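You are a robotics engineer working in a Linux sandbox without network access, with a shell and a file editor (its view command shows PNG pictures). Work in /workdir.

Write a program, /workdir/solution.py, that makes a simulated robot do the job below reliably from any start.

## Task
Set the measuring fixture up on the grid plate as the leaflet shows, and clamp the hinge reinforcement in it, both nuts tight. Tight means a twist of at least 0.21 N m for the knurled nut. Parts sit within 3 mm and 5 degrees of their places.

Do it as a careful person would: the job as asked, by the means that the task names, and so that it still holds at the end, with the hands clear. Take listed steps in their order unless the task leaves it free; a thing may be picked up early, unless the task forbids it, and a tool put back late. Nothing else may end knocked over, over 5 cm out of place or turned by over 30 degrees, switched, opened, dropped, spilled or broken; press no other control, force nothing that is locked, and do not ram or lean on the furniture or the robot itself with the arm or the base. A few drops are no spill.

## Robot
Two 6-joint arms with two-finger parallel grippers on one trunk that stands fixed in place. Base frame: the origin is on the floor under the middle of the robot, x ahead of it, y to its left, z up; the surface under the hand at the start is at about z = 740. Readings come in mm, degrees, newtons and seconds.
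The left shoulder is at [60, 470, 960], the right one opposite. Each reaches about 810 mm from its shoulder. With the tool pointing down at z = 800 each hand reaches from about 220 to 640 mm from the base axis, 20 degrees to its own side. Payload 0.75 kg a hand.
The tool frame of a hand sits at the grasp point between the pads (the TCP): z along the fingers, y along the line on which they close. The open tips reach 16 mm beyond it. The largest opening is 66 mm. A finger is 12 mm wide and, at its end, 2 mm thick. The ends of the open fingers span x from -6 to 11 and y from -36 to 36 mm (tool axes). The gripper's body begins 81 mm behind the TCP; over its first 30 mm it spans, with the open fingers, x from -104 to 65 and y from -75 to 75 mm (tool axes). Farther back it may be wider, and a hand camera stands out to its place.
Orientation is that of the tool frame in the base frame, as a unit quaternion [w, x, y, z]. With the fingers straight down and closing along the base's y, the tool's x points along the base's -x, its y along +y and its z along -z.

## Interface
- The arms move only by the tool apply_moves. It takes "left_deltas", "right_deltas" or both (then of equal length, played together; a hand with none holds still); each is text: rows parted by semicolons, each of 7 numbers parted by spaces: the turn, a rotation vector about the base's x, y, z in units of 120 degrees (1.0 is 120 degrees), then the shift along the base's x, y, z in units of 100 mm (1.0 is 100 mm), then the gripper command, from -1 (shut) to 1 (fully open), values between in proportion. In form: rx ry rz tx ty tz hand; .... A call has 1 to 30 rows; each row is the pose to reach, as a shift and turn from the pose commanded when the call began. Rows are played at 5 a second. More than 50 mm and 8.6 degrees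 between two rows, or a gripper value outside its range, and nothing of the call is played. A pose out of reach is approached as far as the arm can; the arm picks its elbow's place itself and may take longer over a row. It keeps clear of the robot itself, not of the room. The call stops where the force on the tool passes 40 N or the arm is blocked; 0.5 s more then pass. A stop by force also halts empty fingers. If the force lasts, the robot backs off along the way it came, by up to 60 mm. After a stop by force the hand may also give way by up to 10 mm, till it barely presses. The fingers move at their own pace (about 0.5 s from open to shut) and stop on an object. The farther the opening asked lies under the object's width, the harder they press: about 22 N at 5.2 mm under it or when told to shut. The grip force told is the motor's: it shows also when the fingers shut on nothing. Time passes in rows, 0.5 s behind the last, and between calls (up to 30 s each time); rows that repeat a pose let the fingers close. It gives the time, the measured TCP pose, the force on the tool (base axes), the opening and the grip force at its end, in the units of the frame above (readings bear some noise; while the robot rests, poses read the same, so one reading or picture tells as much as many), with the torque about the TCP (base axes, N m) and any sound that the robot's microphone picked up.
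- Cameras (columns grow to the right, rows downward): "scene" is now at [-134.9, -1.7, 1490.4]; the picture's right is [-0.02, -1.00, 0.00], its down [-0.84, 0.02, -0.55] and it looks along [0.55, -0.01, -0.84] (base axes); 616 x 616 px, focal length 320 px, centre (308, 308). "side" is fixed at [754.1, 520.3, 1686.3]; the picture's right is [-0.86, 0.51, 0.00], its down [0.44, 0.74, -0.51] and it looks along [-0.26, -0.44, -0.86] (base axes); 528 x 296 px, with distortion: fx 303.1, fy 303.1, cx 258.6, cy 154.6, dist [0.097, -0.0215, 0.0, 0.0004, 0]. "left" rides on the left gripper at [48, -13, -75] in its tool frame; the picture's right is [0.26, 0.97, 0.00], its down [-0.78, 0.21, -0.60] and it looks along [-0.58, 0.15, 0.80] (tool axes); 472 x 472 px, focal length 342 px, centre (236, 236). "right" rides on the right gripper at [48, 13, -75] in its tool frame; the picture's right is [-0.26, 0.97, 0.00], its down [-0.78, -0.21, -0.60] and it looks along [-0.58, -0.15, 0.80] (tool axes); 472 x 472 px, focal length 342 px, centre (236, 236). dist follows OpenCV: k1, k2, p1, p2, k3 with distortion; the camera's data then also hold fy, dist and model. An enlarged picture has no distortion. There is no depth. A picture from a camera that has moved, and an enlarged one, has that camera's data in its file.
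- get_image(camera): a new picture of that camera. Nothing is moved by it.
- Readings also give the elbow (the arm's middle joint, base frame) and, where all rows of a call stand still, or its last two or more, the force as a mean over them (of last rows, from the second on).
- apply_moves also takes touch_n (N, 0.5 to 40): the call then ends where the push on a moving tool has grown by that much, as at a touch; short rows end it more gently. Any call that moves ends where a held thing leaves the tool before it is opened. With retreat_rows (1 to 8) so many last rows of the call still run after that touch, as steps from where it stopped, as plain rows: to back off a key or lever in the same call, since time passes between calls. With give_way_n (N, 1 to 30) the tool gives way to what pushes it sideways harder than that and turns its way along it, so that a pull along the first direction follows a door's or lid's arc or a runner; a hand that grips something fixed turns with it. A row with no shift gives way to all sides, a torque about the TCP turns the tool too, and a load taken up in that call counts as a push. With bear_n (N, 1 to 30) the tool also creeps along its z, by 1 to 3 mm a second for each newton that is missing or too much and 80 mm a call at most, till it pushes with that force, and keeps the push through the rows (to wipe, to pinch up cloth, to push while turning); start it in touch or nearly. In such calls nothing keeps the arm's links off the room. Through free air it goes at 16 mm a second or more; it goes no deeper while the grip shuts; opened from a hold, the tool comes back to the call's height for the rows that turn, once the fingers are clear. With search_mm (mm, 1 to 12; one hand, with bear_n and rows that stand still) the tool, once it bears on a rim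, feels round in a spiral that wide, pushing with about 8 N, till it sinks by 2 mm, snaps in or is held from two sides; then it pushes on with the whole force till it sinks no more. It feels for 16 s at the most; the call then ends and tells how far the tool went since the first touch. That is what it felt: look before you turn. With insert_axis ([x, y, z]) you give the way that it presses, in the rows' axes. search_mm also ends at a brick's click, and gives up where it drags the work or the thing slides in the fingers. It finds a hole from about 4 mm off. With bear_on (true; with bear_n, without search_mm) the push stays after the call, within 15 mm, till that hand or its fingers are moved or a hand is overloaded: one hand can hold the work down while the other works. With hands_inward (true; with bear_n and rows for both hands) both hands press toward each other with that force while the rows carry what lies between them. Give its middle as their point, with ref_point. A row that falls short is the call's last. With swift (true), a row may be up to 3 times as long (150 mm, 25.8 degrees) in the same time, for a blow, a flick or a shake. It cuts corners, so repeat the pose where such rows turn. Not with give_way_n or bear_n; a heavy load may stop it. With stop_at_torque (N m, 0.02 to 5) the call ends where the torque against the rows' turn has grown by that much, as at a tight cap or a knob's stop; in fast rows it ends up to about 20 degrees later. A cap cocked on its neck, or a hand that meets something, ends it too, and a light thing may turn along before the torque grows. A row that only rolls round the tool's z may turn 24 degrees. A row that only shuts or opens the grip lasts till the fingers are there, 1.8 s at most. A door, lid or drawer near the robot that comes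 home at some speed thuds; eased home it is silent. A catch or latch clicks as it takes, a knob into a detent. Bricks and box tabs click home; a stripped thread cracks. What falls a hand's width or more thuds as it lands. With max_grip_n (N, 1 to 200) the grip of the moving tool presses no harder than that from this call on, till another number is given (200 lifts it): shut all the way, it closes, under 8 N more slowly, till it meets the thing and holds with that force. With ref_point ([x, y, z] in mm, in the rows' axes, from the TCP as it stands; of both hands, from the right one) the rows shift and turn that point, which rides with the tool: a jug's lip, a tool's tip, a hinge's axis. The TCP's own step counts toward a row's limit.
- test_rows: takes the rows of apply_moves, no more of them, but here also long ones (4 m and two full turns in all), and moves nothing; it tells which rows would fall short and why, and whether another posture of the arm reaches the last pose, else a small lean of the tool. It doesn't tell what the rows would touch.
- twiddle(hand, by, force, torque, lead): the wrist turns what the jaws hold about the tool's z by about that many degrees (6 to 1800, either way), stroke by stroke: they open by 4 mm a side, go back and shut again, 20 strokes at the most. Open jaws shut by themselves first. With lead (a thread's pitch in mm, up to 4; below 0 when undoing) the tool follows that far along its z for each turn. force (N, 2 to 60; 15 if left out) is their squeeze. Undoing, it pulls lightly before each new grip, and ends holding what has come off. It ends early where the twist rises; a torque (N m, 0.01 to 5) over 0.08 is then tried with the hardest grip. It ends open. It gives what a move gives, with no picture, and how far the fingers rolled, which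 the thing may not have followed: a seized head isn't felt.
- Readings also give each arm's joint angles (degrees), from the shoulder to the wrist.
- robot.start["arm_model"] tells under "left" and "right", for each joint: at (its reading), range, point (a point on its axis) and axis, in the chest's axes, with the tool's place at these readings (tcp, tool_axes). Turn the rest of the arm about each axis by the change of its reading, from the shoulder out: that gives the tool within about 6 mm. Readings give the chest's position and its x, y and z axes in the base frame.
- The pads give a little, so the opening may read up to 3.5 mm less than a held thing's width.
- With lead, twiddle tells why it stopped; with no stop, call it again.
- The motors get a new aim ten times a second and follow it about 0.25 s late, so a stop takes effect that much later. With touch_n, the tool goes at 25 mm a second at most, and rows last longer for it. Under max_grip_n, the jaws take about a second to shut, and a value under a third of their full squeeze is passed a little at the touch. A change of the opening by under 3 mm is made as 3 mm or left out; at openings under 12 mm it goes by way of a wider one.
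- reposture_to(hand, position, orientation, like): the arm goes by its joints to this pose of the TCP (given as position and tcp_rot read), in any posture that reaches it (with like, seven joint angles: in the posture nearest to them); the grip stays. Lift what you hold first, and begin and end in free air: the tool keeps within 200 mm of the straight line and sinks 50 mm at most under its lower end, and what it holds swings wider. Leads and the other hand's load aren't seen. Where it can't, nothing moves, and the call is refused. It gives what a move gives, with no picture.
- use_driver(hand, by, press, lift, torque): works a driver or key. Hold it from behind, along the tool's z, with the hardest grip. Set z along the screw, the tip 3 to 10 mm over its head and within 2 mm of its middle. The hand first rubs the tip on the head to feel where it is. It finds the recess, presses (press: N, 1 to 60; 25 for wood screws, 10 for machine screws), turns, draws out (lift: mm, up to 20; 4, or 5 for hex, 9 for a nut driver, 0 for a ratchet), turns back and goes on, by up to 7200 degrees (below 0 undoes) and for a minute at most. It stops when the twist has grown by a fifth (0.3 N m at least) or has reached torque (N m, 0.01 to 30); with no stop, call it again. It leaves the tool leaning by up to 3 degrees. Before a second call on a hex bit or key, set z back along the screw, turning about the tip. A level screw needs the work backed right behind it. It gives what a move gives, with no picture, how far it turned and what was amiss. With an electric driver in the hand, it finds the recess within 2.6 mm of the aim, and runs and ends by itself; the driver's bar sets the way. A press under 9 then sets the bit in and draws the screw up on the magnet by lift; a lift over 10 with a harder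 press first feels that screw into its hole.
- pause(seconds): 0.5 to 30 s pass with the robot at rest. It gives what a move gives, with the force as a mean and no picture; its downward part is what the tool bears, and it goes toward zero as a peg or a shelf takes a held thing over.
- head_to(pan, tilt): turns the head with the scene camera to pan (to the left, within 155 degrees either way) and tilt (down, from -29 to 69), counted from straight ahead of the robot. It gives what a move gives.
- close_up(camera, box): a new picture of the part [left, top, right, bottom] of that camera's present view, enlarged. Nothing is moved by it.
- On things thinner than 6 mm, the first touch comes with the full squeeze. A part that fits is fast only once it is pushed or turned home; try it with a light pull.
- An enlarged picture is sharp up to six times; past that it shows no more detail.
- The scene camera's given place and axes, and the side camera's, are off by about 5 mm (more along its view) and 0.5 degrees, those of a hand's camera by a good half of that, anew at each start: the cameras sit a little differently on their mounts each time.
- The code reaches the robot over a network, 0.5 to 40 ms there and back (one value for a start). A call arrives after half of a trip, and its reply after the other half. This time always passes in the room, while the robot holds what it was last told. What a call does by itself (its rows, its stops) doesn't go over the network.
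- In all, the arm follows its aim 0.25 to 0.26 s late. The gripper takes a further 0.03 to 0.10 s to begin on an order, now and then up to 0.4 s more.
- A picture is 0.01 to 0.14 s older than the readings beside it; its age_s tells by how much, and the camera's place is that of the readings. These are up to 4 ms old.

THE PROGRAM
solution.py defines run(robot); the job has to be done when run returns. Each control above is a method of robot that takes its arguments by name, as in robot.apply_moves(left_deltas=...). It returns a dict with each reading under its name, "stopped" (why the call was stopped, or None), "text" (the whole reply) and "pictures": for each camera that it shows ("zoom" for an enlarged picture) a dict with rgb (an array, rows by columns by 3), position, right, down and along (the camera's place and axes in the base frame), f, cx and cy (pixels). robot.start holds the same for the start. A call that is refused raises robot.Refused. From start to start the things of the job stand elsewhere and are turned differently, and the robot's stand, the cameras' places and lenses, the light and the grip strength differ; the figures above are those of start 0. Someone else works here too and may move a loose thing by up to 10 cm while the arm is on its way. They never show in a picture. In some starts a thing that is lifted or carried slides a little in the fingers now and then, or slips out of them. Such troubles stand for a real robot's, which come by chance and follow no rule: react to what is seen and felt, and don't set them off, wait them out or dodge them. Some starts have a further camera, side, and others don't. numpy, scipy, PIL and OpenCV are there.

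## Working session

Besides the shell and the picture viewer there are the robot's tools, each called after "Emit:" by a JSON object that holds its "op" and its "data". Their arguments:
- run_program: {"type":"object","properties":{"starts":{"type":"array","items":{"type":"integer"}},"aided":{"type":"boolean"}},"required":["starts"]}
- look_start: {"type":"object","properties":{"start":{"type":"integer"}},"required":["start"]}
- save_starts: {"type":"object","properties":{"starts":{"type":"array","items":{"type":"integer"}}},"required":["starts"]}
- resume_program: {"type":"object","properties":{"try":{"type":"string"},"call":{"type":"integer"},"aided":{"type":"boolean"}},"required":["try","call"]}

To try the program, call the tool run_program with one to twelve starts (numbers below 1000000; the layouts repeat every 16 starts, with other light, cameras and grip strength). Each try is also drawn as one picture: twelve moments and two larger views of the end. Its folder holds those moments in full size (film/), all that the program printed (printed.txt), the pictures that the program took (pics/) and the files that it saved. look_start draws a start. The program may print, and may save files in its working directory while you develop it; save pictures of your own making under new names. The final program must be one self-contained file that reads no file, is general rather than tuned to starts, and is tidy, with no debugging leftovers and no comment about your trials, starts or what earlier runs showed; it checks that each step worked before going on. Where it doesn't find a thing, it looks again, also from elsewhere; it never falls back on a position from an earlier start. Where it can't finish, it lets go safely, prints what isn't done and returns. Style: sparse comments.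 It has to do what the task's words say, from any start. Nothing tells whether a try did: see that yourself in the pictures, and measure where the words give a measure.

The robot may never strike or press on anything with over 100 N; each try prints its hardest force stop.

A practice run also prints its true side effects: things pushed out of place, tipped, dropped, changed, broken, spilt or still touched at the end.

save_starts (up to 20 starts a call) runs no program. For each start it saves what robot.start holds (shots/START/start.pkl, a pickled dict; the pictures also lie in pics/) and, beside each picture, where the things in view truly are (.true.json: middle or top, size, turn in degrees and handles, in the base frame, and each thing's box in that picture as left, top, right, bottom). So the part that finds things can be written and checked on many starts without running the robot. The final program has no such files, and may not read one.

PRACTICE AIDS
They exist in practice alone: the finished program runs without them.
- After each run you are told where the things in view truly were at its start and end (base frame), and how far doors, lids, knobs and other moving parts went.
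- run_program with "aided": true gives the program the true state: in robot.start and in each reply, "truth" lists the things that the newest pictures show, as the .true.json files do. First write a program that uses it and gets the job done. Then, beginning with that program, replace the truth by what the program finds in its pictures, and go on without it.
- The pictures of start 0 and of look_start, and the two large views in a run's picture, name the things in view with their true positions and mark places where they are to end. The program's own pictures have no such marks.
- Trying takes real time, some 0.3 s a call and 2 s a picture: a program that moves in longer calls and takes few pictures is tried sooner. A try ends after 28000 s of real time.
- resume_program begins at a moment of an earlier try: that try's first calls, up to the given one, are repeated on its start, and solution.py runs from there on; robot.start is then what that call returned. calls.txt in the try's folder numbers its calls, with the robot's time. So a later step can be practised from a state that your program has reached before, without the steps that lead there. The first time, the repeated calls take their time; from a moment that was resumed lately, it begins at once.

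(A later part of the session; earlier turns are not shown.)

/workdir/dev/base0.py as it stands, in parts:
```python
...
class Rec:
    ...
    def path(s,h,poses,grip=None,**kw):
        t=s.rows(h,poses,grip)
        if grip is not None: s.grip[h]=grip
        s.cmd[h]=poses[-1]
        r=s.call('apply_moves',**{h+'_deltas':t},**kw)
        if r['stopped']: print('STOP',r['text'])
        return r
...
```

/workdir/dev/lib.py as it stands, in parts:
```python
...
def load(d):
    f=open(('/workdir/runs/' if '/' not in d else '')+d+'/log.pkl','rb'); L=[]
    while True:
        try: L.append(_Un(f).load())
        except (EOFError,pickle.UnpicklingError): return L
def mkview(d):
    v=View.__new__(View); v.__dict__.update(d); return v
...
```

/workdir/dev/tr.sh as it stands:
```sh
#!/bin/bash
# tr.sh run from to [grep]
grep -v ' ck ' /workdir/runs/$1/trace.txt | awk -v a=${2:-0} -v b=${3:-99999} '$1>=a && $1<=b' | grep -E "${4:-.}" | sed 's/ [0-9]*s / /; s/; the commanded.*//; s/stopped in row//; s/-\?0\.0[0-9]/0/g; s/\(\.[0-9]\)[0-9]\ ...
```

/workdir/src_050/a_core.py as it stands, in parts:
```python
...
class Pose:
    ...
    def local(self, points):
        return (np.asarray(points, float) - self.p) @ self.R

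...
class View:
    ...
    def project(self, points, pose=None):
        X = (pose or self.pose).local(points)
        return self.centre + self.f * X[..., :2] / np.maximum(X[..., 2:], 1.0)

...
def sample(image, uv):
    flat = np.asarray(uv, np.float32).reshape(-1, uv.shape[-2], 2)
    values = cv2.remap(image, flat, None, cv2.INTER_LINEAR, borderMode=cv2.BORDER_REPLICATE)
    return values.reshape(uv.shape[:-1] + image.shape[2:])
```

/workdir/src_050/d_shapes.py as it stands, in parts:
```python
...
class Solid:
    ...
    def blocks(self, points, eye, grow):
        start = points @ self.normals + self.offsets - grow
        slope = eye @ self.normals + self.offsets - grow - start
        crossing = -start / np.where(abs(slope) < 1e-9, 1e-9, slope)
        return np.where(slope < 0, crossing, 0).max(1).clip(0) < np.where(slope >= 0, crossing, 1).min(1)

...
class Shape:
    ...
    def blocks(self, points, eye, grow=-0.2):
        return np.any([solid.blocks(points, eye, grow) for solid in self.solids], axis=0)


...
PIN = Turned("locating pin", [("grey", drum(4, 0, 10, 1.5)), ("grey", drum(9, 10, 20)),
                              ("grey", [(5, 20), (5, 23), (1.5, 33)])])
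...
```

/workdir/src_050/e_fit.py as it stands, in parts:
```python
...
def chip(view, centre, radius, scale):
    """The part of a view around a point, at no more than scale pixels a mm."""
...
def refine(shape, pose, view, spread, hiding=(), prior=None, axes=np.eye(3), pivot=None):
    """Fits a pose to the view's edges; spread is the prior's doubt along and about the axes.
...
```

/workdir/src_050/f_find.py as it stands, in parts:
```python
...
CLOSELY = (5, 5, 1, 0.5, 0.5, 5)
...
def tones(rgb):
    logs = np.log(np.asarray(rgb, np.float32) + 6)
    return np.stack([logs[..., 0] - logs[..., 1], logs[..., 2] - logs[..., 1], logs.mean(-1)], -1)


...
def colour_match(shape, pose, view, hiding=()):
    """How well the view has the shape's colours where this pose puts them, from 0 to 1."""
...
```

Emit:
{"op": "run_program", "data": {"starts": [2,13,29], "aided": true}}

```text
start 2: the program ran to its end; ended at 310 s after 248 calls; force stops 0; side effects: none; picture: runs/051_start2/film.png
truly, at the start (base frame, mm): short gold column middle [749.0, 346.0, 762.0], turned -12.0 degrees; locating pin middle [452.0, 515.0, 749.0], turned -172.0 degrees; short gold column middle [360.0, 295.0, 762.0], turned -90.0 degrees; rest pad middle [353.0, 412.0, 750.0], turned -76.0 degrees; tall blue column middle [324.0, 155.0, 772.0], turned -90.0 degrees; locating pin middle [568.0, 233.0, 757.0], turned -25.0 degrees; tall blue column middle [308.0, 222.0, 772.0], turned 164.0 degrees; rest pad middle [349.0, 371.0, 750.0], turned -153.0 degrees; reference sphere middle [547.0, 301.0, 751.0], turned -176.0 degrees; reference sphere middle [748.0, 288.0, 776.0], turned 117.0 degrees; hinge reinforcement middle [617.0, -255.0, 755.0], turned -147.0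 degrees; short black spacer middle [551.0, -125.0, 761.0], turned 51.0 degrees; clamp finger middle [403.0, -167.0, 745.0], turned -165.0 degrees; long white spacer middle [499.0, -387.0, 771.0], turned 66.0 degrees; clamp finger middle [436.0, -343.0, 745.0], turned -17.0 degrees; knurled nut middle [350.0, -22.0, 748.0], turned -154.0 degrees
truly, at the end (base frame, mm): short gold column middle [749.0, 346.0, 762.0], turned -12.0 degrees; locating pin middle [452.0, 515.0, 749.0], turned -172.0 degrees; short gold column middle [360.0, 295.0, 762.0], turned -90.0 degrees; rest pad middle [353.0, 412.0, 750.0], turned -76.0 degrees; tall blue column middle [324.0, 155.0, 772.0], turned -90.0 degrees; locating pin middle [568.0, 233.0, 757.0], turned -25.0 degrees; tall blue column middle [308.0, 222.0, 772.0], turned 164.0 degrees; rest pad middle [349.0, 371.0, 750.0], turned -153.0 degrees; reference sphere middle [547.0, 301.0, 751.0], turned -176.0 degrees; reference sphere middle [748.0, 288.0, 776.0], turned 117.0 degrees; hinge reinforcement middle [617.0, -255.0, 755.0], turned -147.0 degrees; short black spacer middle [551.0, -125.0, 761.0], turned 51.0 degrees; clamp finger middle [403.0, -167.0, 745.0], turned -165.0 degrees; long white spacer middle [499.0, -387.0, 771.0], turned 66.0 degrees; clamp finger middle [436.0, -343.0, 745.0], turned -17.0 degrees; knurled nut middle [350.0, -22.0, 748.0], turned -154.0 degrees

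start 13: the program ran to its end; ended at 262 s after 226 calls; force stops 0; side effects: none; picture: runs/051_start13/film.png
truly, at the start (base frame, mm): short gold column middle [520.0, 416.0, 762.0], turned 35.0 degrees; locating pin middle [358.0, 202.0, 749.0], turned 88.0 degrees; short gold column middle [331.0, 342.0, 762.0], turned 61.0 degrees; rest pad middle [449.0, 243.0, 750.0], turned -47.0 degrees; tall blue column middle [499.0, 252.0, 751.0], turned -4.0 degrees; locating pin middle [701.0, 401.0, 757.0], turned 115.0 degrees; tall blue column middle [471.0, 512.0, 772.0], turned -33.0 degrees; rest pad middle [658.0, 193.0, 750.0], turned -31.0 degrees; reference sphere middle [565.0, 497.0, 776.0], turned 30.0 degrees; reference sphere middle [516.0, 508.0, 776.0], turned 103.0 degrees; hinge reinforcement middle [634.0, -326.0, 755.0], turned 172.0 degrees; short black spacer middle [418.0, -138.0, 761.0], turned 98.0 degrees; clamp finger middle [533.0, -189.0, 745.0], turned 38.0 degrees; long white spacer middle [353.0, 30.0, 771.0], turned -59.0 degrees; clamp finger middle [284.0, -81.0, 745.0], turned 122.0 degrees; knurled nut middle [509.0, -434.0, 748.0], turned 0.0 degrees
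truly, at the end (base frame, mm): short gold column middle [520.0, 416.0, 762.0], turned 35.0 degrees; locating pin middle [280.0, 28.0, 749.0], turned -148.0 degrees; short gold column middle [331.0, 342.0, 762.0], turned 61.0 degrees; rest pad middle [449.0, 243.0, 750.0], turned -47.0 degrees; tall blue column middle [499.0, 252.0, 751.0], turned -4.0 degrees; locating pin middle [701.0, 401.0, 757.0], turned 115.0 degrees; tall blue column middle [471.0, 512.0, 772.0], turned -33.0 degrees; reference sphere middle [565.0, 497.0, 776.0], turned 30.0 degrees; reference sphere middle [516.0, 508.0, 776.0], turned 103.0 degrees; hinge reinforcement middle [634.0, -326.0, 755.0], turned 172.0 degrees; short black spacer middle [418.0, -138.0, 761.0], turned 98.0 degrees; clamp finger middle [533.0, -189.0, 745.0], turned 38.0 degrees; long white spacer middle [353.0, 30.0, 771.0], turned -59.0 degrees; clamp finger middle [284.0, -81.0, 745.0], turned 122.0 degrees; knurled nut middle [509.0, -434.0, 748.0], turned 0.0 degrees; knurled nut middle [656.0, -171.0, 748.0], turned 170.0 degrees

start 29: the program ran to its end; ended at 222 s after 162 calls; force stops 0; side effects: none; picture: runs/051_start29/film.png
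truly, at the start (base frame, mm): short gold column middle [520.0, 416.0, 762.0], turned 35.0 degrees; locating pin middle [358.0, 202.0, 749.0], turned 89.0 degrees; short gold column middle [330.0, 342.0, 762.0], turned 61.0 degrees; rest pad middle [449.0, 243.0, 750.0], turned -47.0 degrees; tall blue column middle [499.0, 252.0, 751.0], turned -4.0 degrees; locating pin middle [701.0, 401.0, 757.0], turned 115.0 degrees; tall blue column middle [471.0, 512.0, 772.0], turned -33.0 degrees; reference sphere middle [565.0, 497.0, 776.0], turned 30.0 degrees; reference sphere middle [516.0, 508.0, 776.0], turned 103.0 degrees; hinge reinforcement middle [634.0, -326.0, 755.0], turned 172.0 degrees; short black spacer middle [418.0, -138.0, 761.0], turned 98.0 degrees; clamp finger middle [533.0, -189.0, 745.0], turned 38.0 degrees; long white spacer middle [353.0, 30.0, 771.0], turned -59.0 degrees; clamp finger middle [284.0, -81.0, 745.0], turned 122.0 degrees; knurled nut middle [509.0, -434.0, 748.0], turned 0.0 degrees; knurled nut middle [656.0, -171.0, 748.0], turned 170.0 degrees
truly, at the end (base frame, mm): short gold column middle [520.0, 416.0, 762.0], turned 35.0 degrees; locating pin middle [328.0, 99.0, 749.0], turned 30.0 degrees; short gold column middle [330.0, 342.0, 762.0], turned 61.0 degrees; rest pad middle [449.0, 243.0, 750.0], turned -47.0 degrees; tall blue column middle [499.0, 252.0, 751.0], turned -4.0 degrees; locating pin middle [701.0, 401.0, 757.0], turned 115.0 degrees; tall blue column middle [471.0, 512.0, 772.0], turned -33.0 degrees; rest pad middle [658.0, 193.0, 750.0], turned -31.0 degrees; reference sphere middle [565.0, 497.0, 776.0], turned 30.0 degrees; reference sphere middle [516.0, 508.0, 776.0], turned 103.0 degrees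; hinge reinforcement middle [634.0, -326.0, 755.0], turned 172.0 degrees; short black spacer middle [418.0, -138.0, 761.0], turned 98.0 degrees; clamp finger middle [533.0, -189.0, 745.0], turned 38.0 degrees; long white spacer middle [353.0, 30.0, 771.0], turned -59.0 degrees; clamp finger middle [284.0, -81.0, 745.0], turned 122.0 degrees; knurled nut middle [509.0, -434.0, 748.0], turned 0.0 degrees
```

```bash
cd /workdir; for s in 2 13 29; do echo == $s; dev/tr.sh 051_start$s 58 999 'WANT|NOWAY|grasp|ASKEW|TROUBLE|AFTER|wide|found|down|in hand 0.[0-5]' | cut -c1-110 | head -34; done
```

```text
== 2
59 found 17 0 ()
59 WANT {'blind': False, 'skew': -30} -30 left 4.9 [456 516 749]
61 TROUBLE the locating pin is not where it was
74 found 0 1 ()
88 AFTER (([570 234 756] 0) ([456 516 749] 89.99))
88 WANT {'blind': False, 'skew': 30} 30 left 5.0 [456 516 749]
90 TROUBLE the locating pin is not where it was
103 found 0 1 ()
155 AFTER (([570 234 756] 0) ([572 346 772] 75.09))
155 WANT {'blind': True, 'skew': 22} 0 left 0.3 [572 346 772]
157 TROUBLE the locating pin lies otherwise than thought
157 AFTER (([570 234 756] 0) ([558 338 777] 70.48))
157 WANT {'blind': False, 'skew': -30} -30 left 9.5 [558 338 777]
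159 TROUBLE the locating pin is not where it was
172 found 0 1 ()
248 AFTER (([570 234 756] 0) ([551 -63.5 771] 66.24))
== 13
59 found 17 0 ()
59 WANT {'blind': False, 'skew': 30} 30 left 4.9 [360 201 749]
70 grasp [1.4 -0.2 9.6] 18.8 29.9
73 ASKEW -29.7
73 TROUBLE the locating pin cannot be set down as it is held
74 ASKEW -30.1
74 TROUBLE again <run_path>.Trouble: the locating pin cannot be set down as it is held
75 ASKEW -30
75 TROUBLE again <run_path>.Trouble: the locating pin cannot be set down as it is held
76 ASKEW -30.1
76 TROUBLE again <run_path>.Trouble: the locating pin cannot be set down as it is held
77 ASKEW -30
77 TROUBLE again <run_path>.Trouble: the locating pin cannot be set down as it is held
99 found 1 0 ((locating pin [361 200 749] 90))
99 AFTER (([703 400 756] 0) ([361 200 749] 89.99))
99 WANT {'blind': False, 'skew': 22} 22 left 10 [361 200 749]
108 grasp [4.7 0 11.7] 18.6 30.7
111 ASKEW 21.7
113 in hand 0.4 [0.1 0 -0.2] [0 0 -0.3]
113 ASKEW 21.4
116 down [-0.1 -0.5 -1.6] 0.3 2.6
120 TROUBLE the locating pin is not where it was
133 found 0 0 ()
147 AFTER (([703 400 756] 0) ([330 98.1 749] 90))
147 WANT {'blind': True, 'skew': 12} 12 left 0 [330 98.1 749]
162 grasp [4.8 -0.4 10.1] 16.4 32.8
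164 TROUBLE blind
164 TROUBLE again <run_path>.Trouble: blind
164 TROUBLE again <run_path>.Trouble: blind
164 TROUBLE again <run_path>.Trouble: blind
164 TROUBLE again <run_path>.Trouble: blind
186 found 1 0 ((locating pin [281 24.1 749] 90))
186 AFTER (([703 400 756] 0) ([281 24.1 749] 90))
186 WANT {'blind': False, 'skew': 22} 22 left 0 [281 24.1 749]
== 29
59 found 17 0 ()
59 WANT {'blind': False, 'skew': -30} -30 left 0 [360 201 749]
72 grasp [1.3 0 11.0] 18.9 22.8
75 ASKEW 29.5
77 in hand 0.5 [0 0 0] [0 0 -0.5]
77 ASKEW 29.9
80 down [-0.3 -0.6 0.4] 0.1 3.9
84 TROUBLE the locating pin sat askew in the hand
84 AFTER (([703 400 756] 0) ([330 100 749] 90))
84 WANT {'blind': False, 'skew': 30} 30 left 5.0 [330 100 749]
93 grasp [1.7 0 10.9] 18.9 22.9
96 in hand 0.5 [-0.1 -0.6 -0.2] [-2.6 0.2 29.7]
96 ASKEW -30
98 in hand 0.4 [0 0 0] [-0.2 0.3 0.1]
98 ASKEW -30.1
101 down [-0.2 -0.4 -1.1] 0.3 4.0
105 TROUBLE the locating pin sat askew in the hand
105 AFTER (([703 400 756] 0) ([280 50.0 749] 90))
105 WANT {'blind': True, 'skew': -12} -12 left 0 [280 50.0 749]
114 grasp [0.5 0.4 11.0] 16.7 23.5
116 TROUBLE blind
116 TROUBLE again <run_path>.Trouble: blind
116 TROUBLE again <run_path>.Trouble: blind
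116 TROUBLE again <run_path>.Trouble: blind
116 TROUBLE again <run_path>.Trouble: blind
138 found 1 0 ((locating pin [357 174 749] 90))
138 AFTER (([703 400 756] 0) ([357 174 749] 90))
138 WANT {'blind': False, 'skew': 12} 12 left 0 [357 174 749]
147 grasp [-0.7 -0.5 9.8] 16.7 23.3
150 ASKEW -0.3
152 ASKEW -0.5
154 down [-1.7 0.1 1.9] 0.3 1.8
162 AFTER (([703 400 756] 0) ([330 100 749] 90))
```

```bash
cd /workdir; dev/tr.sh 051_start13 60 120 'look|in hand' | head -12; dev/tr.sh 051_start2 60 110 'look|inspect|search' | head; cd dev; S=260 C=5 python3 views.py 051_start2:61,90 051_start13:61,73,113,120 051_start29:61,84,96,105; sed -n '/^def colour_match/,/^def judge/p' ../src/f_find.py; grep -n "SEEN =\|CLOSELY =" ../src/*.py;  sed -n '/^def explain/,/^def discover/p' ../src/f_find.py
```

```text
61 look [0 -0.1 0.4] -0.2 0.5
64 look [0 0 0] -0.3 0.6
73 in hand 0.6 [0.2 -0.4 -1.4] [-2.7 0.2 29.7]
74 in hand 0.6 [0 0 0] [0 0 0.3]
75 in hand 0.6 [0 0 0] [0 0 0]
76 in hand 0.6 [0 0 0] [0 0 0]
77 in hand 0.6 [0 0 0] [0 0 0]
101 look [0.1 0.1 0.4] -175.7 0.5
104 look [0 0.1 0] 1.8 0.6
111 in hand 0.6 [-1.6 -0.7 -0.3] [-3.8 -0.5 21.7]
113 in hand 0.4 [0.1 0 -0.2] [0 0 -0.3]
120 look [2.6 -2.1 -0.3] -177.7 0.2
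61 look [1.8 0.9 0] -4.6 0.2
76 inspect locating pin [6.3 0.4 6.2] 45.3 10.6 0.1
84 look around [448 507 760] 3
88 searched False locating pin [456 516 749] 89.9 0.7 0.7
90 look [1.2 0.1 0.3] -2.9 0.2
105 inspect locating pin [4.3 4.2 6.2] 45.0 7.4 0.1
def colour_match(shape, pose, view, hiding=()):
    """How well the view has the shape's colours where this pose puts them, from 0 to 1."""
    points = pose(shape.patches)
    uv = view.project(points)
    shows = (~shape.blocks(shape.skin, pose.local(view.pose.p)) & view.inside(uv)
             & ~hidden(points, view.pose.p, hiding))
    tone = tones(sample(view.rgb, uv[None]))[0] - view.grey
    picks = [(colour, shows & (shape.colours == colour)) for colour in TELLING.get(shape, shape.colours[:1])]
    return min([np.percentile(likeness(tone[pick], colour, view.shade), 40)
                for colour, pick in picks if pick.sum() > 3] or [0])


def bores_show(shape, pose, view, hiding=()):
    """1 if the bores that face the camera stand out from the faces around them, down to 0.5."""
    marks = [1.0]
    for mouth, out in shape.bores:
        if unit(pose.local(view.pose.p) - mouth) @ out > 0.3 and not hidden(pose([mouth + out]), view.pose.p, hiding)[0]:
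            inner, outer = (tones(sample(view.rgb, view.project(pose(circle(r, mouth)))[None]))[0] for r in (2.5, 7.5))
            marks.append(np.clip(np.percentile(norm(inner - np.median(outer, axis=0)), 70) / 0.4, 0, 1))
    return 0.5 + 0.5 * min(marks)


def holes_show(thing, view, known):
    """Whether a hole of the plate shows where a light thing would hide it."""
    for plate in (other for other in known if other.shape is PLATE and thing.shape in (PIN, WHITE_SPACER)):
        holes = plate.pose(HOLES)
        for hole in holes[hidden(holes, view.pose.p, [Thing(thing.shape, thing.pose, placed=True)])]:
            inner, outer = (tones(sample(view.rgb, view.project(circle(r, hole))[None]))[0, :, 2] for r in (2, 8))
            if np.percentile(outer, 15) - np.percentile(inner, 70) > 0.3:
                return True
    return False


def resting(shape, R, xy, level):
    """The pose with these axes in which the shape rests on a level, its middle over xy."""
    return Pose([*(np.asarray(xy)[:2] - (R @ shape.middle)[:2]), level - (shape.corners @ R[2]).min()], R)


def lying(shape):
    return ry(85.6 if shape is SPHERE else 90)


def stances(shape):
    """The ways in which a part can rest on a flat top."""
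    if shape is HINGE:
        return [rz(yaw) for yaw in range(0, 360, 6)]
    if shape is FINGER:
        return [rz(yaw) @ R for yaw in range(0, 360, 10) for R in (np.eye(3), rx(90))]
    ends = [np.eye(3)] + [rx(180)] * (shape in (GOLD, BLUE, PAD, NUT))
    ends += [rz(yaw) @ ry(lean) for yaw in range(0, 360, 15) for lean in {PAD: (59.5,), PIN: (59.5, 120)}.get(shape, ())]
    return ends + [rz(yaw) @ lying(shape) for yaw in range(0, 180 if shape in REVERSIBLE else 360, 12)]


def leanings(shape):
    """The ways in which a part can lie with one end propped up."""
    tips = ([rx(pitch) for pitch in (-10, -5, 5, 10)] + [ry(-12), ry(12)] if shape is HINGE else
            [ry(pitch) for pitch in (-24, -12, 12, 24)] if shape is FINGER else
            [ry(90 + pitch) for pitch in (-50, -36, -24, -12, 12, 24, 36, 50)])
    return [rz(yaw) @ tip for yaw in range(0, 360, 6 if shape is HINGE else 12) for tip in tips]


def cocked(shape, seat):
    """The ways in which a peg can hang in the mouth of its hole."""
    return [seat.raised(PEGS[shape]) * Pose(R=rz(yaw) @ ry(12)) * Pose(-4 * UP) for yaw in range(0, 360, 45) if shape in PEGS]


def end_for_end(pin):
    """The pose of a pin whose collar lies the same, with peg and cone swapped."""
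    return pin * Pose(30 * UP, rx(180))


def leans(pose):
    return min(abs(pose.lean - rest) for rest in (0, 90, 180)) > 4.9


def levels_at(point, things):
    """The heights of the flat tops on which a part could rest at this place, the lowest first."""
    tops = [(thing.pose.p[2] + top, thing) for thing in things for top in thing.shape.tops]
    tops = [(top, thing) for top, thing in tops if thing.distance(np.r_[point[:2], top - 1]) < 0]
    return [TABLE] * all(thing.shape is HINGE for _, thing in tops) + sorted(top for top, _ in tops)


def paint(mask, view, thing, grow, value):
    for solid in thing.shape.solids:
        points = thing.pose(solid.corners)
        if view.pose.local(points)[:, 2].min() > 5:
            hull = cv2.convexHull(view.project(points).round().astype(np.int32))
            cv2.fillConvexPoly(mask, hull, value)
            cv2.polylines(mask, [hull], True, value, max(1, int(2 * grow)))


def seeds(view, shapes, known):
    """Pixels at which something of a shape's colour stands out that no known thing accounts for."""
    scale = view.f / max(norm(view.on_level(view.size / 2, TABLE) - view.pose.p), 100)
    factor = min(1.0, 0.7 / scale)
    small = copy.copy(view)
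    small.rgb = cv2.resize(view.rgb, None, fx=factor, fy=factor, interpolation=cv2.INTER_AREA)
    small.f, small.centre, scale = view.f * factor, (view.centre + 0.5) * factor - 0.5, scale * factor
    tone = cv2.GaussianBlur(tones(small.rgb), (0, 0), 0.7)
    floor = small.on_level(np.dstack(np.meshgrid(np.arange(tone.shape[1]), np.arange(tone.shape[0]))), TABLE)
    free = ((floor[..., 0] > 205) & (floor[..., 0] < 930) & (abs(floor[..., 1]) < 740)).astype(np.uint8)
    tops = np.zeros_like(free)
    for thing in known:
        paint(free, small, thing, 2.5 * scale, 0)
    for thing in known:
        if len(thing.shape.holes):
            corners = thing.shape.solids[0].corners
            rim = thing.pose(corners[corners[:, 2] == thing.shape.height] * [0.96, 0.97, 1])
            cv2.fillConvexPoly(tops, cv2.convexHull(small.project(rim).round().astype(np.int32)), 1)
            for hole in thing.pose(thing.shape.holes):
                cv2.fillConvexPoly(tops, small.project(circle(7, hole)).round().astype(np.int32), 0)
    for thing in sorted(known, key=lambda thing: thing.shape is not HINGE):
        if not len(thing.shape.holes):
            paint(tops, small, thing, 2.5 * scale, int(thing.shape is HINGE and thing.placed))
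    ground = tones(cv2.medianBlur(small.rgb, int(45 * scale) | 1))
    unlike = norm((tone - view.grey - view.table) / [0.04, 0.05, 0.5])
    bare = cv2.erode((unlike < 1).astype(np.uint8), np.ones((7, 7)))
    table = np.zeros_like(free)
    if bare.any():
        cv2.fillConvexPoly(table, cv2.convexHull(cv2.findNonZero(bare)), 1)
    odd = np.clip(unlike - 1, 0, 1) * free * table + np.clip(norm((tone - ground) / [0.06, 0.08, 0.07]) - 1, 0, 1) * tops
    for shape in shapes:
        blobs = cv2.GaussianBlur((odd * likeness(tone - view.grey, TELLING[shape][0])).astype(np.float32), (0, 0), 6 * scale)
        peaks = (blobs == cv2.dilate(blobs, np.ones((int(24 * scale) | 1,) * 2))) & (blobs > 0.2)
        for row, col in np.argwhere(peaks):
            yield shape, (np.array([col, row]) + 0.5) / factor - 0.5, blobs[row, col]


def upright_like(pose, shape, like):
    """The same pose of a turned part, spun about its own axis to be nearest to another."""
    if not isinstance(shape, Turned):
        return pose
    return Pose(pose.p, between(like.R[:, 2], pose.R[:, 2]) @ like.R)


def apart(shape, a, b):
    """The distance and the angle between two poses of a part."""
    return norm(a(shape.middle) - b(shape.middle)), norm(turn_of(upright_like(a, shape, b).R @ b.R.T))


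def agree(shape, a, b):
    distance, angle = apart(shape, a, b)
    return distance < 2.5 and angle < 3.2


def judge(shape, pose, view, known, spread=(5, 5, 0.3, 0.2, 0.2, 5)):
../src/f_find.py:13:CLOSELY = (5, 5, 1, 0.5, 0.5, 5)
../src/f_find.py:14:SEEN = 0.3
def explain(shape, pixel, view, known, propped=False):
    """The best pose of a shape whose key point shows at about this pixel; if need be, propped up on something."""
    key = key_point(shape)
    centre = view.on_level(pixel, PLATE_TOP)
    near = [thing for thing in known if thing.distance(centre) < shape.size + 70]
    part, found = chip(view, centre, 1.3 * shape.size + 25, 1.0 if shape is HINGE else 1.6), []
    tops = [thing.pose.p[2] + top for thing in near for top in thing.shape.tops]
    levels = {TABLE} | {top for top in tops if top in levels_at(view.on_level(pixel, top + 12), near)}
    for level, R in itertools.product(levels, leanings(shape) if propped else stances(shape)):
        pose = resting(shape, R, centre, level)
        pose = pose.shifted(view.on_level(pixel, pose(key)[2]) - pose(key))
        score, pose = slide(shape, pose, part, 10 + 0.15 * shape.size, near)
        foot = pose(shape.corners[(shape.corners @ R[2]).argmin()] if propped else shape.middle)
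        if level in levels_at(foot, near):
            found.append((score, pose))
    for hole in np.vstack([thing.pose(thing.shape.holes) for thing in known]) if shape in PEGS and not propped else ():
        pose = Pose(hole - UP * PEGS[shape])
        if norm(view.on_level(pixel, pose(key)[2]) - pose(key)) < 20:
            for bonus, start in [(0.1, pose)] + [(0.0, end_for_end(pose))] * (shape is PIN):
                score, moved = slide(shape, start, part, 2, near)
                found.append((score + bonus, moved))

    def possible(thing):
        solid = [other for other in near if not (len(other.shape.holes) and in_hole(shape, thing.pose))]
        upper = thing.pose(shape.skin)[thing.pose(shape.skin)[:, 2] > thing.middle[2] - 4]
        return (not any(overlaps(thing, other, 5) for other in solid)
                and (not propped or any(other.distance(upper).min() < 8 for other in near)))

    def whole(pose):
        return min(share_shown(Thing(shape, pose), view, near) / 0.7, 1) ** 0.4

    found = [(score * bores_show(shape, pose, part) * (1 if pose.lean < 5 else 0.85), pose) for score, pose in found]
    found = [(score * whole(pose), pose) for score, pose in sorted(found, key=lambda item: -item[0])[:30]]
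    best = [(score, pose) for score, pose in sorted(found, key=lambda item: -item[0])[:12] if possible(Thing(shape, pose))][:4]
    if shape is HINGE:
        best = [max((slide(shape, pose.nudged([0, 0, 0, 0, 0, yaw]), part, 5, near) for yaw in range(-4, 5)),
                    key=lambda item: item[0]) for _, pose in best[:2]]
    rated = [judge(shape, pose, view, known) for score, pose in best if score > 0.7 * best[0][0] > 0.12]
    return max(rated, key=lambda thing: thing.score * whole(thing.pose) - 0.08 * (thing.pose.lean > 5),
               default=Thing(shape, Pose(), 0.0))


def in_hole(shape, pose):
    pose = end_for_end(pose) if shape is PIN and pose.lean > 90 else pose
    return shape in PEGS and pose.lean < 8 and abs(pose.p[2] + PEGS[shape] - PLATE_TOP - 1) < 3


def overlaps(a, b, depth=2.5):
    return (norm(a.middle - b.middle) < a.shape.size + b.shape.size
            and min(a.distance(b.pose(b.shape.skin)).min(), b.distance(a.pose(a.shape.skin)).min()) < -depth)


def discover(views, wanted, known, least=0.33, propped=False):
```

View /workdir/tmp/a.png

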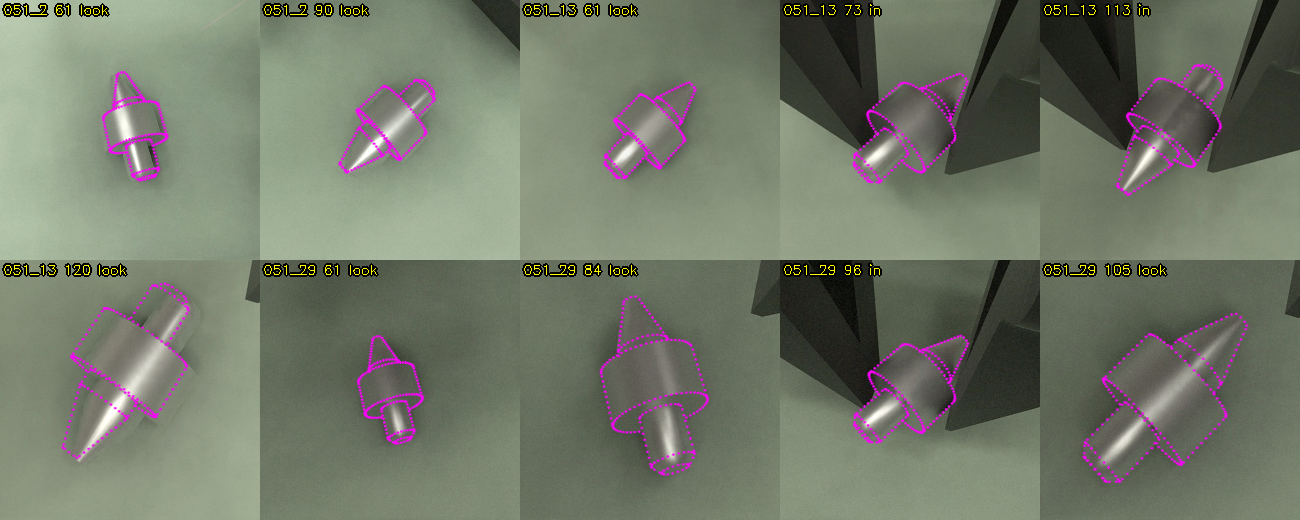

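```bash
cd /workdir/dev; sed -n '/^# Log colour/,/^def colour_match/p' ../src/f_find.py; sed -n '/def close_up/,/def go/p' ../src/h_cell.py; cat > cm.py <<'E'
from lib import *
rows=[]
for run in sorted(os.path.basename(d) for p in sys.argv[1:] for d in glob.glob('/workdir/runs/%s_*'%p)):
    for l in load(run):
        if l[0]=='view' and l[1].split()[2] in('look','inspect') and l[3] and l[3][0][0]=='locating pin':
            d=dict(l[2]); d['rgb']=cv2.imdecode(d.pop('jpg'),1); v=mkview(d); pose=l[3][0][1]
            part=chip(v,pose(PIN.middle),PIN.size+6,5); e=refine(PIN,pose,part,CLOSELY)[1]; c=colour_match(PIN,pose,part)
            pts=pose(PIN.patches); sh=~PIN.blocks(PIN.skin,pose.local(v.pose.p)); t=tones(sample(part.rgb,part.project(pts)[None]))[0][sh]-v.grey
            rows.append((run,l[1].split()[0],round(pose.lean),round(float(e),2),round(float(c),2),round(float(v.glare),2),np.percentile(t,[25,50,75],axis=0).T.round(2).tolist(),round(float(v.shade),2),float(l[1].split()[-1])))
print(len(rows))
for r in rows:
    if r[3]>0.5 and r[4]<0.7: print(*r)
E
python3 cm.py 051 047 046 | cut -c1-200 | head -24
```

```text
# Log colour against the plate's grey (red over green, blue over green, brightness), and its scatter.
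TONES = {"gold": ((0.2, -0.85, -0.75), (0.08, 0.2, 0.4)), "brass": ((0.2, -0.87, -0.75), (0.08, 0.2, 0.45)),
         "red": ((0.88, -0.2, -0.95), (0.22, 0.1, 0.42)), "blue": ((-0.43, 0.37, -0.85), (0.13, 0.16, 0.4)),
         "orange": ((0.62, -0.9, -0.58), (0.15, 0.3, 0.33)), "black": ((-0.07, -0.14, -1.62), (0.09, 0.11, 0.35)),
         "white": ((0, -0.09, 0), (0.035, 0.06, 0.26)), "grey": ((-0.04, -0.06, -0.28), (0.06, 0.08, 0.25)),
         "dark": ((0, -0.04, -0.7), (0.04, 0.06, 0.22))}
TELLING = {GOLD: ["gold"], BLUE: ["blue"], PAD: ["red"], PIN: ["grey"], BLACK_SPACER: ["black"], WHITE_SPACER: ["white"],
           HINGE: ["dark", "grey"], FINGER: ["orange"], NUT: ["brass"], SPHERE: ["black", "white"]}
CLOSELY = (5, 5, 1, 0.5, 0.5, 5)
SEEN = 0.3


def tones(rgb):
    logs = np.log(np.asarray(rgb, np.float32) + 6)
    return np.stack([logs[..., 0] - logs[..., 1], logs[..., 2] - logs[..., 1], logs.mean(-1)], -1)


def plate_tone(view, plate):
    uv = view.project(plate(GRID[:3, 1:].reshape(-1, 3) + [25, 25, 0]))
    return np.median(tones(sample(view.rgb, uv[None]))[0][view.inside(uv)], axis=0)


def table_tone(view, plate):
    """The table's colour against the plate's."""
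    uv = view.project(plate(box(np.arange(-130, 140, 20), (-195, -185, -175, 175, 185, 195), (-20,))))
    return np.median(tones(sample(view.rgb, uv[None]))[0][view.inside(uv)], axis=0) - plate_tone(view, plate)


def likeness(tone, colour, shade=0.0):
    """From 0 to 1; a tone may be darker by shade at no cost."""
    mean, scatter = TONES[colour]
    miss = tone - mean
    miss[..., 2] += np.clip(-miss[..., 2], 0, shade)
    return 1 / (1 + (norm(miss / scatter) / 2.4) ** 8)


def colour_match(shape, pose, view, hiding=()):
    def close_up(self, camera, points, margin):
        view = self.rig.close_up(camera, points, margin)
        view.grey, view.table = self.colours[camera]
        view.shade, view.glare = (0.45, 0.85) if camera in SIDE else (0.0, 0.0)
        return view

    def find_plate(self):
        for pan, tilt in ((0, 50), (0, 44), (12, 50), (-12, 50)):
            self.rig.call("head_to", pan=pan, tilt=tilt)
            self.rig.lenses["scene"] = self.rig.picture("scene")
            view = self.rig.close_up("scene", box((390, 670), (-330, 330), (PLATE_TOP,)), 0)
            plate = match_grid(view, np.array([530, 0, PLATE_TOP]), np.arange(-10, 11, 2), 220, 21)[0]
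            if plate is not None and self.aim_scene(plate):
                return plate
        raise Trouble("the plate was not found")

    def aim_scene(self, plate):
        """Takes the scene camera's true place and colours from the plate."""
        view = self.rig.close_up("scene", plate(HOLES), 40)
        if sight_plate(view, plate, 40) is None:
            return False
        self.rig.lenses["scene"].pose = view.pose
        self.colours["scene"] = plate_tone(view, plate), table_tone(view, plate)
        return True

    def set_fixtures(self):
        plate = self.plate
        view = self.close_up("scene", plate(box((100, 480), (-330, 330), (-20, 200))), 0)
        self.things = [Thing(PLATE, plate, placed=True),
                       *(Thing(STUD, plate * Pose(top), placed=True) for top in STUDS.values()),
                       locate(LEAFLET, plate * Pose([200, 0, -20]), view, 160, np.arange(-14, 15))]

    def calibrate(self, arm):
        calibration, colours = self.rig.calibration, []
        for q in calibration_postures(arm.hand, self.plate):
            self.go(arm, q)
            view = self.rig.picture(arm.hand)
            holes = sight_plate(view, self.plate, 70 if len(colours) < 3 else 15)
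            if holes is not None and holes.sum() >= 8:
                calibration.add(arm.hand, arm.q, view, holes)
                calibration.solve()
                colours.append((plate_tone(view, self.plate), table_tone(view, self.plate)))
        if len(colours) < 4:
            raise Trouble("the %s camera does not see the plate" % arm.hand)
        self.colours[arm.hand] = np.median(colours, axis=0)
        self.park()

    def prepare(self):
        for hand, arm in self.arms.items():
            arm.anchor(PARK[hand])
        self.rig.calibration.plate = self.find_plate()
        self.set_fixtures()
        for arm in self.arms.values():
            self.calibrate(arm)
        self.aim_scene(self.plate)
        self.set_fixtures()
        for shape, xy in RACKS.items():
            self.things.append(Thing(shape, self.plate * Pose([*xy, -20])))
            self.find_rack(self.things[-1], 30)
        self.survey()

    def find_rack(self, rack, swing):
        view = self.close_up("scene", rack.pose(rack.shape.corners), 130)
        rough = locate(rack.shape, rack.pose, view, 120, np.arange(-swing, swing + 1, 3))
        rack.pose = locate(rack.shape, rough.pose, view, 6, np.arange(-3, 4)).pose

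    def missing(self):
        return [shape for shape, count in PARTS.items() for _ in range(count - sum(t.shape is shape for t in self.things))]

    def tiles(self):
        return [self.close_up("scene", box((x - 155, x + 155), (y - 160, y + 160), (750,)), 25)
                for x in (330, 640) for y in (-480, -160, 160, 480)]

    def gone(self, thing, views):
320
046_start17 311 17 0.58 0.0 0.85 [[0.27, 0.28, 0.3], [-0.96, -0.89, -0.86], [-0.91, -0.52, -0.44]] 0.45 0.48
046_start22 492 0 0.92 0.12 0.85 [[-0.03, -0.01, -0.0], [-0.08, -0.03, -0.02], [-0.24, 0.44, 0.52]] 0.45 0.78
046_start22 495 0 0.84 0.19 0.85 [[-0.05, -0.01, -0.0], [-0.09, -0.03, -0.03], [-0.2, 0.38, 0.54]] 0.45 0.71
046_start22 517 0 0.93 0.13 0.85 [[-0.01, -0.0, 0.0], [-0.04, -0.02, -0.02], [-0.26, 0.42, 0.52]] 0.45 0.79
046_start28 333 0 0.94 0.03 0.85 [[-0.05, -0.05, -0.03], [-0.1, 0.08, 0.13], [-0.27, 0.31, 0.44]] 0.45 0.79
046_start28 336 0 0.93 0.31 0.85 [[-0.05, -0.04, -0.01], [-0.1, -0.02, 0.02], [-0.42, 0.24, 0.39]] 0.45 0.78
047_start58 413 0 0.78 0.07 0.85 [[-0.07, -0.02, 0.01], [-0.12, -0.05, -0.01], [-0.25, 0.29, 0.55]] 0.45 0.66
047_start58 416 0 0.81 0.26 0.85 [[-0.06, -0.01, -0.0], [-0.11, -0.04, -0.03], [-0.33, 0.34, 0.42]] 0.45 0.7
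```

```bash
cd /workdir && ls && wc -l src/*.py final_050.py && diff <(cat src_050/*.py) <(cat src/*.py) | head -200
```

```text
dev
final_050.py
pics
runs
shots
solution.py
src
src_028
src_029
src_043
src_046b
src_047
src_050
start0
tmp
tools_m.py
   239 src/a_core.py
   205 src/b_plate.py
   260 src/c_arm.py
   224 src/d_shapes.py
   103 src/e_fit.py
   316 src/f_find.py
   482 src/g_plan.py
   266 src/h_cell.py
   545 src/i_work.py
   267 src/j_job.py
  2849 final_050.py
  5756 total
2111c2111
<         self.load, self.width, self.free_level = None, 0.0, 0.0
---
>         self.load, self.askew, self.width, self.free_level = None, [], 0.0, 0.0
2167c2167
<         self.close(seen * planned.inv() * leg.start.pose)
---
>         self.close(seen * planned.inv() * leg.start.pose, leg.start.skew)
2169,2170c2169,2170
<     def close(self, pose):
<         """Shuts the jaws on the part, which comes to about this pose, centred between them."""
---
>     def close(self, pose, skew):
>         """Shuts the jaws on the part, which comes to about this pose, centred between them, or stays askew."""
2174c2174
<         if abs(arm.gap + 1.2 - self.width) > 3.5:
---
>         if not -3.5 < arm.gap + 1.2 - self.width < 3.5 + abs(skew) / 15:
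2177a2178,2180
>         pivot = self.load.pose(handles(self.shape)[0][2].mean(0))
>         self.askew = [self.load.pose.turned(turn(-share * skew * arm.tool.R[2]), pivot)
>                       for share in np.linspace(0, 1.2, 1 + int(abs(skew) / 3))[1:]]
2237,2238c2240,2242
<         near = slide(shape, known, chip(view, known(shape.middle), shape.size + 8, 3), 4, hiding, level=False)[1]
<         pose, score = max(fit(known, known), fit(near, known), key=lambda item: item[1])
---
>         part, priors = chip(view, known(shape.middle), shape.size + 8, 3), [known] + [tool * pose for pose in self.askew]
>         pose, score = max((fit(start, prior) for prior in priors
>                            for start in (prior, slide(shape, prior, part, 4, hiding, level=False)[1])), key=lambda item: item[1])
2251c2255
<         self.load.pose = held
---
>         self.load.pose, self.askew = held, []
2423a2428,2432
>     def leg_aside(self):
>         """The way to a free place on the table where the load rests as it did before."""
>         stops = table_stops(self.shape, self.cell.things, 8)
>         return self.best_leg([stop for stop in stops if abs(stop.pose.lean - self.part.pose.lean) < 30])
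> 
2433a2443,2445
>         if leg.start.skew and isinstance(self.shape, Turned) and abs(self.load.pose.R[1, 2]) > 0.1:
>             Worker.place(self, self.leg_aside())
>             raise Surprise("the %s sat askew in the hand" % self.shape.name)
2464c2476,2480
<         """Takes the load straight down onto whatever is below."""
---
>         """Takes the load straight down onto whatever is below, but not where it was so badly taken."""
>         with contextlib.suppress(Trouble):
>             if norm((self.arm.tool.p - self.part.middle)[:2]) < 40:
>                 self.rise()
>                 self.cell.go(self.arm, self.arm.joints(self.leg_aside().place.raised(25)), self.load, [self.part])
```

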